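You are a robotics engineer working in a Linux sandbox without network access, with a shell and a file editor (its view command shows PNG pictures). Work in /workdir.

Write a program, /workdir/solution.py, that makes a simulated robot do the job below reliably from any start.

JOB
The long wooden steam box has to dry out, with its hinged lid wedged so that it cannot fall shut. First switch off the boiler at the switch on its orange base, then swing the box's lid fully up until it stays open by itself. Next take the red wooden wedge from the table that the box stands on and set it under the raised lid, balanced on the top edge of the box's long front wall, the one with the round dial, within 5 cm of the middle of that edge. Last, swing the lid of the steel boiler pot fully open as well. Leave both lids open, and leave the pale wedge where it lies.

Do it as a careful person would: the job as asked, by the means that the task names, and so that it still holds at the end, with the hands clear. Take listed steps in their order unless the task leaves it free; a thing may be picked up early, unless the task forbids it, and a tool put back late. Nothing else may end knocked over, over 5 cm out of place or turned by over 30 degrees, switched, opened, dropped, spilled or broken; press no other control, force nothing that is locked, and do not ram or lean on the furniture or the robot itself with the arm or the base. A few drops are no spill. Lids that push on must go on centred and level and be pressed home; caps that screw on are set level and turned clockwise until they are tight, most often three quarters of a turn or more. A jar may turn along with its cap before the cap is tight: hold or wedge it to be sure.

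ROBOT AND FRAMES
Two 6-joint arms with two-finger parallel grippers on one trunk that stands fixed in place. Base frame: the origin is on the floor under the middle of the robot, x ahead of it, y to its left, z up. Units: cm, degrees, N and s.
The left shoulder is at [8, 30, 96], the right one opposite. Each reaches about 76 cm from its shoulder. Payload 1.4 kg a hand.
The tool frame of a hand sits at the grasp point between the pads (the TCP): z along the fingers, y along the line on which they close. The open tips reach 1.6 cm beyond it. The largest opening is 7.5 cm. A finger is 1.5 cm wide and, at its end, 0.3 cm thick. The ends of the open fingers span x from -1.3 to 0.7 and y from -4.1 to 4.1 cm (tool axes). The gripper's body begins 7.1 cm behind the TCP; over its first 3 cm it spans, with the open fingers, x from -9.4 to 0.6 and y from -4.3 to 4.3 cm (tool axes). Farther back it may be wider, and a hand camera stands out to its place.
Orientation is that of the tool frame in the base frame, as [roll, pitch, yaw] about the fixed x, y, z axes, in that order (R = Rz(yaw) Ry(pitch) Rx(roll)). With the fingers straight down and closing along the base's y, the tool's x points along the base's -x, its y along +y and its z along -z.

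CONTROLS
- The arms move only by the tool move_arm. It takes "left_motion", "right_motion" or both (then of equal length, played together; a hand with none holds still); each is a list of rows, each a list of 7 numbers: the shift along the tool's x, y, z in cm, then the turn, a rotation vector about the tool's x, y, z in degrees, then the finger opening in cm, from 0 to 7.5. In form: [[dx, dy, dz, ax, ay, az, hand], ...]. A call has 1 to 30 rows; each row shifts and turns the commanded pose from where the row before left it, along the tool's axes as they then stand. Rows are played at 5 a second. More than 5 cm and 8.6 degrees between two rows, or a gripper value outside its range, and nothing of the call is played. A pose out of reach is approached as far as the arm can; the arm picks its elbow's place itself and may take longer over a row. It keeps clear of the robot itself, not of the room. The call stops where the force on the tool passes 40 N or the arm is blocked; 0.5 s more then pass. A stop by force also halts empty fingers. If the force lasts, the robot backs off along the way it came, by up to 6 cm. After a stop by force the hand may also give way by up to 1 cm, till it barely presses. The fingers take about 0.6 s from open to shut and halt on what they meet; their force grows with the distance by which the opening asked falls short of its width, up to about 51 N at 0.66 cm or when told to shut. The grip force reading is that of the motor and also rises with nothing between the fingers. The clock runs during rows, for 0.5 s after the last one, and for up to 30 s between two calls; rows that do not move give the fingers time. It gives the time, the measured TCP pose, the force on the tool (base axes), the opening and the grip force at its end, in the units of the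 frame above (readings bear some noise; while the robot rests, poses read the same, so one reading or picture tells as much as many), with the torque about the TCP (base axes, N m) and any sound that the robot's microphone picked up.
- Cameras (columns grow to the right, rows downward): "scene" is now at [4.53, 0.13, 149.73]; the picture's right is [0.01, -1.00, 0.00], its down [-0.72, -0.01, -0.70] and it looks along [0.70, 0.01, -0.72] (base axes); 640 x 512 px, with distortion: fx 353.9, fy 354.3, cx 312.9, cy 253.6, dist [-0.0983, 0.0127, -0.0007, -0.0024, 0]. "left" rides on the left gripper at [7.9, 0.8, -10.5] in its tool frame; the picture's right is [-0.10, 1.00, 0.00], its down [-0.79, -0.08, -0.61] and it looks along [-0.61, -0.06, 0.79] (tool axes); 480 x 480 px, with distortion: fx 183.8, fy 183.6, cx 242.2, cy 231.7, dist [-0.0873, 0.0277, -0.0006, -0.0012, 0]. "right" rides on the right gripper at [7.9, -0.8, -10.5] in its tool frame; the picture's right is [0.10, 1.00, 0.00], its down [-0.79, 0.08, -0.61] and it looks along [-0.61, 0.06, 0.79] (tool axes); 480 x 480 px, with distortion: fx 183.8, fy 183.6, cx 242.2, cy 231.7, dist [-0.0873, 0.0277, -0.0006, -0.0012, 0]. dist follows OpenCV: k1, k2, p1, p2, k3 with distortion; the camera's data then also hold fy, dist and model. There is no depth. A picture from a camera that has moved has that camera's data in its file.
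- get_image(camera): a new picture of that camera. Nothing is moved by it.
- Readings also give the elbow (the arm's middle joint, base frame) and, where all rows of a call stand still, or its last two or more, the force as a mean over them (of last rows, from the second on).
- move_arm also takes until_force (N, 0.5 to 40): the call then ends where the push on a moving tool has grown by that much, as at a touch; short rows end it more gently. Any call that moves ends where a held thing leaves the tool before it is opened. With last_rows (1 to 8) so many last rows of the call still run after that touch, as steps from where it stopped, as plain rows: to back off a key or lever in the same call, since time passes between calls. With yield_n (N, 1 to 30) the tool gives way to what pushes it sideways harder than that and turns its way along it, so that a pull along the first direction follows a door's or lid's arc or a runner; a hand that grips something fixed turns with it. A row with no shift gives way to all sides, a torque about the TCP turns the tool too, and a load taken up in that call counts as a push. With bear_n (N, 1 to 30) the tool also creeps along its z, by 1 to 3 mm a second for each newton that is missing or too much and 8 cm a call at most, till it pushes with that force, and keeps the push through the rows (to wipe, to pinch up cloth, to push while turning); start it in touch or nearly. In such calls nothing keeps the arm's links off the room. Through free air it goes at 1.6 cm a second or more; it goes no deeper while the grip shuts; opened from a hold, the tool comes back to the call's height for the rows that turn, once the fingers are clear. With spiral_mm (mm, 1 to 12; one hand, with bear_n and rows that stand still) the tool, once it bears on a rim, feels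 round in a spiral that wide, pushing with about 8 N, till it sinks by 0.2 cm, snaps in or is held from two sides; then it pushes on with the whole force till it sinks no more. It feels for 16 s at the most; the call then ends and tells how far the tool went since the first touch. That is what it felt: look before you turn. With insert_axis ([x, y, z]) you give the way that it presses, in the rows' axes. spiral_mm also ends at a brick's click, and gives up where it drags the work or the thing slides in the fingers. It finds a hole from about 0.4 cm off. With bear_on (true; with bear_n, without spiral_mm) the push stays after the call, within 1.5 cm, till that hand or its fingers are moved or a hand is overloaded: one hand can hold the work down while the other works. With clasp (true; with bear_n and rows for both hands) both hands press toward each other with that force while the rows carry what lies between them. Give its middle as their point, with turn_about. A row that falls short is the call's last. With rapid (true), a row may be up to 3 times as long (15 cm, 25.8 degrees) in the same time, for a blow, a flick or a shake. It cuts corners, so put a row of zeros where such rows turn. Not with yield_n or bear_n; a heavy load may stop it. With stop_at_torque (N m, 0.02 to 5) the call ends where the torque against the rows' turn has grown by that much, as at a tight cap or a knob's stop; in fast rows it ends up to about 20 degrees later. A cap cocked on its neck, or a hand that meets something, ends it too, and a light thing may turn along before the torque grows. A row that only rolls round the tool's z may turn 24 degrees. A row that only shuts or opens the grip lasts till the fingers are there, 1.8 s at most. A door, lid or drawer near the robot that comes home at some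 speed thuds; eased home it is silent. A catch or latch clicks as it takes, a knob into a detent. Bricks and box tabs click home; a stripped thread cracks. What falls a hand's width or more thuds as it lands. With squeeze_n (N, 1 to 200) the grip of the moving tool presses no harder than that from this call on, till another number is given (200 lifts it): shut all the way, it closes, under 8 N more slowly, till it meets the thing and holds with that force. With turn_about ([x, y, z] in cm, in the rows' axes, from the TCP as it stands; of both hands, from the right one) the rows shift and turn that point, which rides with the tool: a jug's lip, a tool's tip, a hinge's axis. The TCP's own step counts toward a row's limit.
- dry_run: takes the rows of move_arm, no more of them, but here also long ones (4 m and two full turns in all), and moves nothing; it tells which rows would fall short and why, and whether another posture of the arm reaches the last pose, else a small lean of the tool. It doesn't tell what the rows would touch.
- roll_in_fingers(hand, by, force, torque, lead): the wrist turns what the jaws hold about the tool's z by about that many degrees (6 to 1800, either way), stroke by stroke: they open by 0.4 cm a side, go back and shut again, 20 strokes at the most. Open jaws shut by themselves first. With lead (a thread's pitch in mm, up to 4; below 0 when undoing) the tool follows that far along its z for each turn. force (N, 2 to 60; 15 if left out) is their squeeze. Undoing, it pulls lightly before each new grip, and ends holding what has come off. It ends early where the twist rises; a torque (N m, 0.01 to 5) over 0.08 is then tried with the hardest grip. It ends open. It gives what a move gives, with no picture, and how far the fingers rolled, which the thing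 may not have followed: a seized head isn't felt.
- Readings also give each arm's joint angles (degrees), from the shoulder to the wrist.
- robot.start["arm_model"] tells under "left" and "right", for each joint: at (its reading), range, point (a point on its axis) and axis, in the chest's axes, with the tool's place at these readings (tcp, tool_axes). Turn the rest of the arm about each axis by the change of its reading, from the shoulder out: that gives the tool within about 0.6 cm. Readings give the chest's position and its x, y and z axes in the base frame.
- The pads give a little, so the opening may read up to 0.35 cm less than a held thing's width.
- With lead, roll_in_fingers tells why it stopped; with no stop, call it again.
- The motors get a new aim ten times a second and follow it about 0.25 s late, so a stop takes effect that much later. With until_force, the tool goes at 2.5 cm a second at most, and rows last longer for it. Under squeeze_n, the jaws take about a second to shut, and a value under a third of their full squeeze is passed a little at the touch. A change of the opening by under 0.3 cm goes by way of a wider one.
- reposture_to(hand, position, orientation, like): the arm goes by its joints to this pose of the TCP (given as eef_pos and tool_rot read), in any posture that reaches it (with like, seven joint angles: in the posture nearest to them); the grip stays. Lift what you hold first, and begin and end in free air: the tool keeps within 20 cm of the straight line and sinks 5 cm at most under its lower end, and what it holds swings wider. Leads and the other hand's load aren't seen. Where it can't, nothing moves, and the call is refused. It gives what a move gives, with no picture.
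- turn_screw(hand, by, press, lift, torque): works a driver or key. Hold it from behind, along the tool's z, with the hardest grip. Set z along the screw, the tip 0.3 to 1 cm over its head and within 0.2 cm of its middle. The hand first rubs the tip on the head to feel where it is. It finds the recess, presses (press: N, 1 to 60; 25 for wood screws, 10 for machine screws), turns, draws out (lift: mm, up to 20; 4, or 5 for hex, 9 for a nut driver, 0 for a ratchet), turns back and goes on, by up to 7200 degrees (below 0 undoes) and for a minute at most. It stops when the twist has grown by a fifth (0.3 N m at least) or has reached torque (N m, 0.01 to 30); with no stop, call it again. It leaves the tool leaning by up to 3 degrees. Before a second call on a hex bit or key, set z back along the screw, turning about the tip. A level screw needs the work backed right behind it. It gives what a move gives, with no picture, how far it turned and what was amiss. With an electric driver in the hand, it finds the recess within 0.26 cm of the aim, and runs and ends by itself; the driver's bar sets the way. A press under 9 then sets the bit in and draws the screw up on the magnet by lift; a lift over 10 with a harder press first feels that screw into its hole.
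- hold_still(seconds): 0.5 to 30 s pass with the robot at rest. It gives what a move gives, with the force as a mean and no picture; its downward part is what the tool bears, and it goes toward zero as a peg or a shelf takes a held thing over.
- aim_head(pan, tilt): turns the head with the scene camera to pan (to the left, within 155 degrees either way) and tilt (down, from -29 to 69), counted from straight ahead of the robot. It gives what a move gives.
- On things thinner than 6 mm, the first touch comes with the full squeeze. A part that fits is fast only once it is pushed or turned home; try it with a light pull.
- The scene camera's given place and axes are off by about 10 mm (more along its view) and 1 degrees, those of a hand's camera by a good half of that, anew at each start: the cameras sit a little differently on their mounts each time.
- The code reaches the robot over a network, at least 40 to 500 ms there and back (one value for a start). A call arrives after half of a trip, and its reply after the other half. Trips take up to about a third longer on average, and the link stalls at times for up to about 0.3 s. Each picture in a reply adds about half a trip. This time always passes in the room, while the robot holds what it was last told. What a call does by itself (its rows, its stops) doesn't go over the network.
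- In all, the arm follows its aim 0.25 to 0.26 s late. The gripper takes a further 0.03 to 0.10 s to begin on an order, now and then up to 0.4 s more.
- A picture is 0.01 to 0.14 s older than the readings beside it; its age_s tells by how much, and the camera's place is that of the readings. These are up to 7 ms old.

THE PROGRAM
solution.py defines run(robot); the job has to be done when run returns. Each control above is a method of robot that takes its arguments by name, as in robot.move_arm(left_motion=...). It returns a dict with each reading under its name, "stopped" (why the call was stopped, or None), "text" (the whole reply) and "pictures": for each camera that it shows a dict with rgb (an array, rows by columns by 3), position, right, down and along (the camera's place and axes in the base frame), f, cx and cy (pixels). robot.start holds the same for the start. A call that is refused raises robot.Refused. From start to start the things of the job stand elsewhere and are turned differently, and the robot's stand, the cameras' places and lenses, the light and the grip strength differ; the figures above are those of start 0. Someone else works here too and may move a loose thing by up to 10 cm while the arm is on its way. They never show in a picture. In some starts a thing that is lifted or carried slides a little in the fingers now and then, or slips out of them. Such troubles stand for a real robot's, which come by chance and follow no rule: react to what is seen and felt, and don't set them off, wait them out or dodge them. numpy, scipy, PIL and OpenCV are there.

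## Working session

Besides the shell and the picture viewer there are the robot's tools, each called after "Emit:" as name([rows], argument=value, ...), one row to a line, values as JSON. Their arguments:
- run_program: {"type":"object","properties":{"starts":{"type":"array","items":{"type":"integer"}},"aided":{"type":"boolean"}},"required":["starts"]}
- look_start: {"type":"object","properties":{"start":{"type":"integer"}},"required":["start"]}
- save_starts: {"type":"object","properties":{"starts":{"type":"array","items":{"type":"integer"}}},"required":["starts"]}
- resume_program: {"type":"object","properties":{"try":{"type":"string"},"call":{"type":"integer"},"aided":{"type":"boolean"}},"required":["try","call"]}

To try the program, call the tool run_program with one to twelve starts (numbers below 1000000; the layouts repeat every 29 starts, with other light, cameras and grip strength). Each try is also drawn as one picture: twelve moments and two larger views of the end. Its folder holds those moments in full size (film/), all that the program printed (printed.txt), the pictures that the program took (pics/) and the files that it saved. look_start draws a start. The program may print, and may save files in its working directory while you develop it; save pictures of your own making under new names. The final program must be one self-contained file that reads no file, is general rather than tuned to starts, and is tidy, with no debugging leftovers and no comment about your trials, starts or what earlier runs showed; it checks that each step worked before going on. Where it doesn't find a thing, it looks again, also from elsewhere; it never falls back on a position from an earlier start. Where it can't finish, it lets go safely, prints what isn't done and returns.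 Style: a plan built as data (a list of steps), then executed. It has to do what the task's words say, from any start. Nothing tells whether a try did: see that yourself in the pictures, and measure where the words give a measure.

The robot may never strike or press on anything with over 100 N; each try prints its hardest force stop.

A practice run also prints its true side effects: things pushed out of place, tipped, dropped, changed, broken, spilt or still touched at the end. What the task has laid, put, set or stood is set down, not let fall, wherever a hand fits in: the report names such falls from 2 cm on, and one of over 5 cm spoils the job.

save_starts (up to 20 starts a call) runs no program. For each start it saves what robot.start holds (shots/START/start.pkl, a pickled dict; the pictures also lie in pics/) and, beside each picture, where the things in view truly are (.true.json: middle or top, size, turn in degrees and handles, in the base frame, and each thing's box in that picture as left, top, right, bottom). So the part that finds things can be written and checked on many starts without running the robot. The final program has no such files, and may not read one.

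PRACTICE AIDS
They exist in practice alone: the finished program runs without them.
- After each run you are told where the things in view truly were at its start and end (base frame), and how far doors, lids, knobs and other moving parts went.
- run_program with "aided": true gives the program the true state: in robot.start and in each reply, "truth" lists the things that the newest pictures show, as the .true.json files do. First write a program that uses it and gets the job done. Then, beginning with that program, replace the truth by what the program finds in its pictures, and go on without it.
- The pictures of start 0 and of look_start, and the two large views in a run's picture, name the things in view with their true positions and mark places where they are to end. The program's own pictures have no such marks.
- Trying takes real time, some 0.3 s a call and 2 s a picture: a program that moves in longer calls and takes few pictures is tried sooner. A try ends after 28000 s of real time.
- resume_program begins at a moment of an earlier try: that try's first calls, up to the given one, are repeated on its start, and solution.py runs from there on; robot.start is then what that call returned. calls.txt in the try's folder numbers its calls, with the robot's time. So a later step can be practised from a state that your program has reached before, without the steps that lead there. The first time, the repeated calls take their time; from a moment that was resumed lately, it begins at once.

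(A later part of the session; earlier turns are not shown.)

Emit:
run_program(starts=[2902,2903,2904,2905,2906,2907,2908,2910,2911,2913,2918,2926])

```text
start 2902: the program ran to its end; ended at 174 s after 118 calls; force stops 0; side effects: none; picture: runs/033_start2902/film.png
truly, at the start (base frame, cm): steam boiler switch middle [47.9, -28.0, 77.9], turned to 50.0 degrees (shut 0.0, open 50.0); steam box lid middle [62.9, 13.0, 86.0], turned to -0.0 degrees (shut 0.0, open 105.0); padauk wedge middle [46.2, 34.3, 73.5], turned 0.0 degrees; boiler lid middle [62.7, -28.0, 94.7], turned to -0.0 degrees (shut 0.0, open 110.0); pine wedge middle [46.5, -6.7, 73.5], turned 0.0 degrees
truly, at the end (base frame, cm): steam boiler switch middle [48.0, -28.0, 76.3], turned to 0.1 degrees (shut 0.0, open 50.0); steam box lid middle [77.7, 13.0, 99.1], turned to 105.0 degrees (shut 0.0, open 105.0); padauk wedge middle [51.9, 13.9, 86.1], turned -1.0 degrees; boiler lid middle [74.6, -28.0, 102.7], turned to 110.0 degrees (shut 0.0, open 110.0); pine wedge middle [46.5, -6.7, 73.5], turned 0.0 degrees
truly, parts that move: steam boiler switch turns from 0 (shut) to 50 (open) degrees: 50 at the start, 0.1 to 50 on the way, 0.1 at the end; steam box lid turns from 0 (shut) to 105 (open) degrees: -0 at the start, -0 to 105 on the way, 105 at the end; boiler lid turns from 0 (shut) to 110 (open) degrees: -0 at the start, -0 to 110 on the way, 110 at the end

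start 2903: the program ran to its end; ended at 220 s after 123 calls; force stops 0; side effects: none; picture: runs/033_start2903/film.png
truly, at the start (base frame, cm): steam boiler switch middle [42.9, -28.0, 77.9], turned to 50.0 degrees (shut 0.0, open 50.0); steam box lid middle [57.9, 13.0, 86.0], turned to -0.0 degrees (shut 0.0, open 105.0); padauk wedge middle [41.2, 25.0, 73.5], turned 0.0 degrees; boiler lid middle [57.7, -28.0, 94.7], turned to -0.0 degrees (shut 0.0, open 110.0); pine wedge middle [41.5, -16.0, 73.5], turned 0.0 degrees
truly, at the end (base frame, cm): steam boiler switch middle [43.0, -28.0, 76.3], turned to 0.1 degrees (shut 0.0, open 50.0); steam box lid middle [72.7, 13.0, 99.1], turned to 105.0 degrees (shut 0.0, open 105.0); padauk wedge middle [46.8, 13.8, 86.1], turned 0.0 degrees; boiler lid middle [69.6, -28.0, 102.7], turned to 110.0 degrees (shut 0.0, open 110.0); pine wedge middle [41.5, -16.0, 73.5], turned 0.0 degrees
truly, parts that move: steam boiler switch turns from 0 (shut) to 50 (open) degrees: 50 at the start, 0.1 to 50 on the way, 0.1 at the end; steam box lid turns from 0 (shut) to 105 (open) degrees: -0 at the start, -0 to 105 on the way, 105 at the end; boiler lid turns from 0 (shut) to 110 (open) degrees: -0 at the start, -0 to 110 on the way, 110 at the end

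start 2904: the program ran to its end; ended at 179 s after 115 calls; force stops 0; side effects: none; picture: runs/033_start2904/film.png
truly, at the start (base frame, cm): steam boiler switch middle [47.9, -28.0, 77.9], turned to 50.0 degrees (shut 0.0, open 50.0); steam box lid middle [62.9, 13.0, 86.0], turned to -0.0 degrees (shut 0.0, open 105.0); padauk wedge middle [46.2, 21.5, 73.5], turned 0.0 degrees; boiler lid middle [62.7, -28.0, 94.7], turned to -0.0 degrees (shut 0.0, open 110.0); pine wedge middle [46.5, -19.5, 73.5], turned 0.0 degrees
truly, at the end (base frame, cm): steam boiler switch middle [48.0, -28.0, 76.3], turned to 0.1 degrees (shut 0.0, open 50.0); steam box lid middle [77.7, 13.0, 99.1], turned to 105.0 degrees (shut 0.0, open 105.0); padauk wedge middle [52.0, 13.9, 86.1], turned 0.0 degrees; boiler lid middle [74.6, -28.0, 102.7], turned to 110.0 degrees (shut 0.0, open 110.0); pine wedge middle [46.5, -19.5, 73.5], turned 0.0 degrees
truly, parts that move: steam boiler switch turns from 0 (shut) to 50 (open) degrees: 50 at the start, 0.1 to 50 on the way, 0.1 at the end; steam box lid turns from 0 (shut) to 105 (open) degrees: -0 at the start, -0 to 105 on the way, 105 at the end; boiler lid turns from 0 (shut) to 110 (open) degrees: -0 at the start, -0 to 110 on the way, 110 at the end

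start 2905: the program ran to its end; ended at 179 s after 116 calls; force stops 0; side effects: none; picture: runs/033_start2905/film.png
truly, at the start (base frame, cm): steam boiler switch middle [47.9, -28.0, 77.9], turned to 50.0 degrees (shut 0.0, open 50.0); steam box lid middle [62.9, 13.0, 86.0], turned to -0.0 degrees (shut 0.0, open 105.0); padauk wedge middle [46.2, 24.4, 73.5], turned 0.0 degrees; boiler lid middle [62.7, -28.0, 94.7], turned to -0.0 degrees (shut 0.0, open 110.0); pine wedge middle [46.5, -16.6, 73.5], turned 0.0 degrees
truly, at the end (base frame, cm): steam boiler switch middle [48.0, -28.0, 76.3], turned to 0.1 degrees (shut 0.0, open 50.0); steam box lid middle [77.7, 13.0, 99.1], turned to 105.0 degrees (shut 0.0, open 105.0); padauk wedge middle [51.9, 14.0, 86.1], turned 0.0 degrees; boiler lid middle [74.6, -28.0, 102.7], turned to 110.0 degrees (shut 0.0, open 110.0); pine wedge middle [46.5, -16.6, 73.5], turned 0.0 degrees
truly, parts that move: steam boiler switch turns from 0 (shut) to 50 (open) degrees: 50 at the start, 0.1 to 50 on the way, 0.1 at the end; steam box lid turns from 0 (shut) to 105 (open) degrees: -0 at the start, -0 to 105 on the way, 105 at the end; boiler lid turns from 0 (shut) to 110 (open) degrees: -0 at the start, -0 to 110 on the way, 110 at the end

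start 2906: the program ran to its end; ended at 170 s after 110 calls; force stops 0; side effects: none; picture: runs/033_start2906/film.png
truly, at the start (base frame, cm): steam boiler switch middle [47.9, -28.0, 77.9], turned to 50.0 degrees (shut 0.0, open 50.0); steam box lid middle [62.9, 13.0, 86.0], turned to -0.0 degrees (shut 0.0, open 105.0); padauk wedge middle [46.2, 20.7, 73.5], turned 0.0 degrees; boiler lid middle [62.7, -28.0, 94.7], turned to -0.0 degrees (shut 0.0, open 110.0); pine wedge middle [46.5, -20.3, 73.5], turned 0.0 degrees
truly, at the end (base frame, cm): steam boiler switch middle [48.0, -28.0, 76.3], turned to 0.1 degrees (shut 0.0, open 50.0); steam box lid middle [77.7, 13.0, 99.1], turned to 105.0 degrees (shut 0.0, open 105.0); padauk wedge middle [52.0, 13.9, 86.1], turned 0.0 degrees; boiler lid middle [74.6, -28.0, 102.7], turned to 110.0 degrees (shut 0.0, open 110.0); pine wedge middle [46.5, -20.3, 73.5], turned 0.0 degrees
truly, parts that move: steam boiler switch turns from 0 (shut) to 50 (open) degrees: 50 at the start, 0.1 to 50 on the way, 0.1 at the end; steam box lid turns from 0 (shut) to 105 (open) degrees: -0 at the start, -0 to 105 on the way, 105 at the end; boiler lid turns from 0 (shut) to 110 (open) degrees: -0 at the start, -0 to 110 on the way, 110 at the end

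start 2907: the program ran to its end; ended at 159 s after 111 calls; force stops 0; side effects: none; picture: runs/033_start2907/film.png
truly, at the start (base frame, cm): steam boiler switch middle [47.9, -28.0, 77.9], turned to 50.0 degrees (shut 0.0, open 50.0); steam box lid middle [62.9, 13.0, 86.0], turned to -0.0 degrees (shut 0.0, open 105.0); padauk wedge middle [46.2, 27.0, 73.5], turned 0.0 degrees; boiler lid middle [62.7, -28.0, 94.7], turned to -0.0 degrees (shut 0.0, open 110.0); pine wedge middle [46.5, -14.0, 73.5], turned 0.0 degrees
truly, at the end (base frame, cm): steam boiler switch middle [48.0, -28.0, 76.3], turned to 0.1 degrees (shut 0.0, open 50.0); steam box lid middle [77.7, 13.0, 99.1], turned to 105.0 degrees (shut 0.0, open 105.0); padauk wedge middle [51.8, 13.8, 86.1], turned 0.0 degrees; boiler lid middle [74.6, -28.0, 102.7], turned to 110.0 degrees (shut 0.0, open 110.0); pine wedge middle [46.5, -14.0, 73.5], turned 0.0 degrees
truly, parts that move: steam boiler switch turns from 0 (shut) to 50 (open) degrees: 50 at the start, 0 to 50 on the way, 0.1 at the end; steam box lid turns from 0 (shut) to 105 (open) degrees: -0 at the start, -0 to 105 on the way, 105 at the end; boiler lid turns from 0 (shut) to 110 (open) degrees: -0 at the start, -0 to 110 on the way, 110 at the end

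start 2908: the program ran to its end; ended at 156 s after 114 calls; force stops 0; side effects: none; picture: runs/033_start2908/film.png
truly, at the start (base frame, cm): steam boiler switch middle [42.9, -28.0, 77.9], turned to 50.0 degrees (shut 0.0, open 50.0); steam box lid middle [57.9, 13.0, 86.0], turned to -0.0 degrees (shut 0.0, open 105.0); padauk wedge middle [41.2, 26.0, 73.5], turned 0.0 degrees; boiler lid middle [57.7, -28.0, 94.7], turned to -0.0 degrees (shut 0.0, open 110.0); pine wedge middle [41.5, -15.0, 73.5], turned 0.0 degrees
truly, at the end (base frame, cm): steam boiler switch middle [43.0, -28.0, 76.3], turned to 0.1 degrees (shut 0.0, open 50.0); steam box lid middle [72.7, 13.0, 99.1], turned to 105.0 degrees (shut 0.0, open 105.0); padauk wedge middle [46.8, 14.0, 86.1], turned -1.0 degrees; boiler lid middle [69.6, -28.0, 102.7], turned to 110.0 degrees (shut 0.0, open 110.0); pine wedge middle [41.5, -15.0, 73.5], turned 0.0 degrees
truly, parts that move: steam boiler switch turns from 0 (shut) to 50 (open) degrees: 50 at the start, 0.1 to 50 on the way, 0.1 at the end; steam box lid turns from 0 (shut) to 105 (open) degrees: -0 at the start, -0 to 105 on the way, 105 at the end; boiler lid turns from 0 (shut) to 110 (open) degrees: -0 at the start, -0 to 110 on the way, 110 at the end

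start 2910: the program ran to its end; ended at 167 s after 118 calls; force stops 0; side effects: none; picture: runs/033_start2910/film.png
truly, at the start (base frame, cm): steam boiler switch middle [47.9, -23.0, 77.9], turned to 50.0 degrees (shut 0.0, open 50.0); steam box lid middle [62.9, 18.0, 86.0], turned to -0.0 degrees (shut 0.0, open 105.0); padauk wedge middle [46.2, 25.4, 73.5], turned 0.0 degrees; boiler lid middle [62.7, -23.0, 94.7], turned to -0.0 degrees (shut 0.0, open 110.0); pine wedge middle [46.5, -15.6, 73.5], turned 0.0 degrees
truly, at the end (base frame, cm): steam boiler switch middle [48.0, -23.0, 76.3], turned to 0.1 degrees (shut 0.0, open 50.0); steam box lid middle [77.7, 18.0, 99.1], turned to 105.0 degrees (shut 0.0, open 105.0); padauk wedge middle [51.8, 18.6, 86.1], turned 0.0 degrees; boiler lid middle [74.6, -23.0, 102.7], turned to 110.0 degrees (shut 0.0, open 110.0); pine wedge middle [46.5, -15.6, 73.5], turned 0.0 degrees
truly, parts that move: steam boiler switch turns from 0 (shut) to 50 (open) degrees: 50 at the start, 0.1 to 50 on the way, 0.1 at the end; steam box lid turns from 0 (shut) to 105 (open) degrees: -0 at the start, -0 to 105 on the way, 105 at the end; boiler lid turns from 0 (shut) to 110 (open) degrees: -0 at the start, -0 to 110 on the way, 110 at the end

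start 2911: the program ran to its end; ended at 177 s after 120 calls; force stops 0; side effects: none; picture: runs/033_start2911/film.png
truly, at the start (base frame, cm): steam boiler switch middle [47.9, -28.0, 77.9], turned to 50.0 degrees (shut 0.0, open 50.0); steam box lid middle [62.9, 13.0, 86.0], turned to -0.0 degrees (shut 0.0, open 105.0); padauk wedge middle [46.2, 36.0, 73.5], turned 0.0 degrees; boiler lid middle [62.7, -28.0, 94.7], turned to -0.0 degrees (shut 0.0, open 110.0); pine wedge middle [46.5, -5.0, 73.5], turned 0.0 degrees
truly, at the end (base frame, cm): steam boiler switch middle [48.0, -28.0, 76.3], turned to 0.1 degrees (shut 0.0, open 50.0); steam box lid middle [77.7, 13.0, 99.1], turned to 105.0 degrees (shut 0.0, open 105.0); padauk wedge middle [51.9, 13.8, 86.1], turned 0.0 degrees; boiler lid middle [74.6, -28.0, 102.7], turned to 110.0 degrees (shut 0.0, open 110.0); pine wedge middle [46.5, -5.0, 73.5], turned 0.0 degrees
truly, parts that move: steam boiler switch turns from 0 (shut) to 50 (open) degrees: 50 at the start, 0.1 to 50 on the way, 0.1 at the end; steam box lid turns from 0 (shut) to 105 (open) degrees: -0 at the start, -0 to 105 on the way, 105 at the end; boiler lid turns from 0 (shut) to 110 (open) degrees: -0 at the start, -0 to 110 on the way, 110 at the end

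start 2913: the program ran to its end; ended at 200 s after 127 calls; force stops 0; side effects: none; picture: runs/033_start2913/film.png
truly, at the start (base frame, cm): steam boiler switch middle [47.9, -28.0, 77.9], turned to 50.0 degrees (shut 0.0, open 50.0); steam box lid middle [62.9, 13.0, 86.0], turned to -0.0 degrees (shut 0.0, open 105.0); padauk wedge middle [46.2, 23.6, 73.5], turned 0.0 degrees; boiler lid middle [62.7, -28.0, 94.7], turned to -0.0 degrees (shut 0.0, open 110.0); pine wedge middle [46.5, -17.4, 73.5], turned 0.0 degrees
truly, at the end (base frame, cm): steam boiler switch middle [48.0, -28.0, 76.3], turned to 0.1 degrees (shut 0.0, open 50.0); steam box lid middle [77.7, 13.0, 99.1], turned to 105.0 degrees (shut 0.0, open 105.0); padauk wedge middle [51.9, 14.0, 86.1], turned -1.0 degrees; boiler lid middle [74.6, -28.0, 102.7], turned to 110.0 degrees (shut 0.0, open 110.0); pine wedge middle [46.5, -17.4, 73.5], turned 0.0 degrees
truly, parts that move: steam boiler switch turns from 0 (shut) to 50 (open) degrees: 50 at the start, 0.1 to 50 on the way, 0.1 at the end; steam box lid turns from 0 (shut) to 105 (open) degrees: -0 at the start, -0 to 105 on the way, 105 at the end; boiler lid turns from 0 (shut) to 110 (open) degrees: -0 at the start, -0 to 110 on the way, 110 at the end

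start 2918: the program ran to its end; ended at 176 s after 120 calls; force stops 0; side effects: none; picture: runs/033_start2918/film.png
truly, at the start (base frame, cm): steam boiler switch middle [57.2, 17.6, 77.9], turned to 50.0 degrees (shut 0.0, open 50.0); steam box lid middle [38.8, 57.2, 86.0], turned to -0.0 degrees (shut 0.0, open 105.0); padauk wedge middle [11.7, 60.7, 73.5], turned 45.0 degrees; boiler lid middle [67.7, 28.1, 94.7], turned to -0.0 degrees (shut 0.0, open 110.0); pine wedge middle [40.9, 31.9, 73.5], turned 45.0 degrees
truly, at the end (base frame, cm): steam boiler switch middle [57.2, 17.6, 76.3], turned to 0.1 degrees (shut 0.0, open 50.0); steam box lid middle [49.3, 67.6, 99.1], turned to 104.9 degrees (shut 0.0, open 105.0); padauk wedge middle [31.5, 49.0, 86.1], turned 46.0 degrees; boiler lid middle [76.1, 36.5, 102.7], turned to 110.0 degrees (shut 0.0, open 110.0); pine wedge middle [40.9, 31.9, 73.5], turned 45.0 degrees
truly, parts that move: steam boiler switch turns from 0 (shut) to 50 (open) degrees: 50 at the start, 0.1 to 50 on the way, 0.1 at the end; steam box lid turns from 0 (shut) to 105 (open) degrees: -0 at the start, -0 to 104.9 on the way, 104.9 at the end; boiler lid turns from 0 (shut) to 110 (open) degrees: -0 at the start, -0 to 110 on the way, 110 at the end

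start 2926: the program ran to its end; ended at 166 s after 120 calls; force stops 0; side effects: none; picture: runs/033_start2926/film.png
truly, at the start (base frame, cm): steam boiler switch middle [47.9, -38.0, 77.9], turned to 50.0 degrees (shut 0.0, open 50.0); steam box lid middle [62.9, 3.0, 86.0], turned to -0.0 degrees (shut 0.0, open 105.0); padauk wedge middle [48.5, 20.0, 73.5], turned 0.0 degrees; boiler lid middle [62.7, -38.0, 94.7], turned to -0.0 degrees (shut 0.0, open 110.0); pine wedge middle [48.8, -21.0, 73.5], turned 0.0 degrees
truly, at the end (base frame, cm): steam boiler switch middle [48.0, -38.0, 76.3], turned to 0.1 degrees (shut 0.0, open 50.0); steam box lid middle [77.7, 3.0, 99.1], turned to 105.0 degrees (shut 0.0, open 105.0); padauk wedge middle [52.0, 4.5, 86.1], turned 0.0 degrees; boiler lid middle [74.6, -38.0, 102.7], turned to 110.0 degrees (shut 0.0, open 110.0); pine wedge middle [48.8, -21.0, 73.5], turned 0.0 degrees
truly, parts that move: steam boiler switch turns from 0 (shut) to 50 (open) degrees: 50 at the start, 0.1 to 50 on the way, 0.1 at the end; steam box lid turns from 0 (shut) to 105 (open) degrees: -0 at the start, -0 to 105 on the way, 105 at the end; boiler lid turns from 0 (shut) to 110 (open) degrees: -0 at the start, -0 to 110 on the way, 110 at the end
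```

View /workdir/runs/033_start2926/film.png

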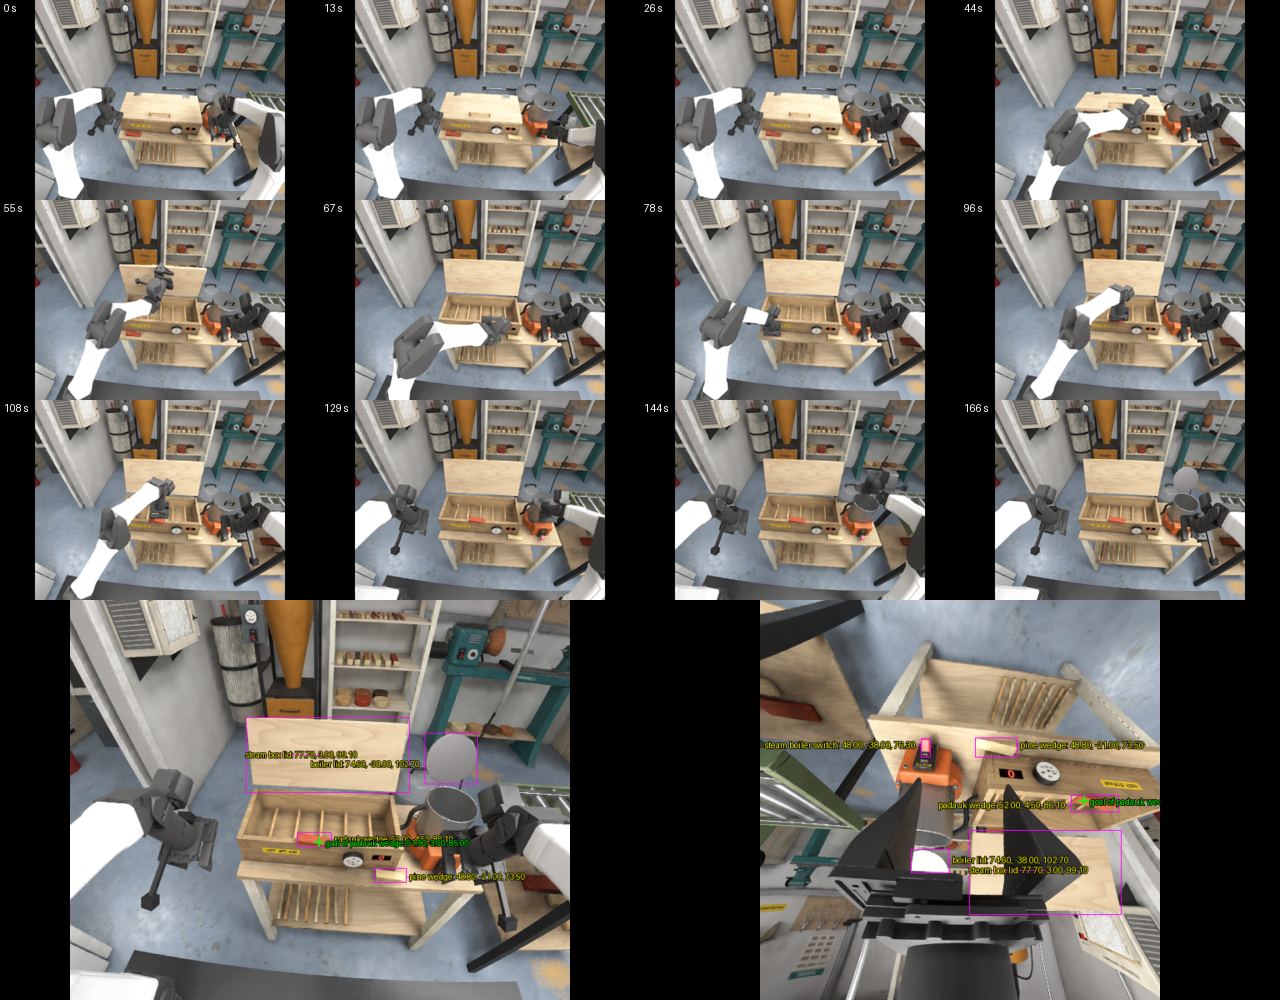

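```bash
cd /workdir; md5sum solution.py; cat runs/033_*/printed.txt | wc -c
```

```text
5fd23b726d00d2524242bbb4695c2978  solution.py
0
```

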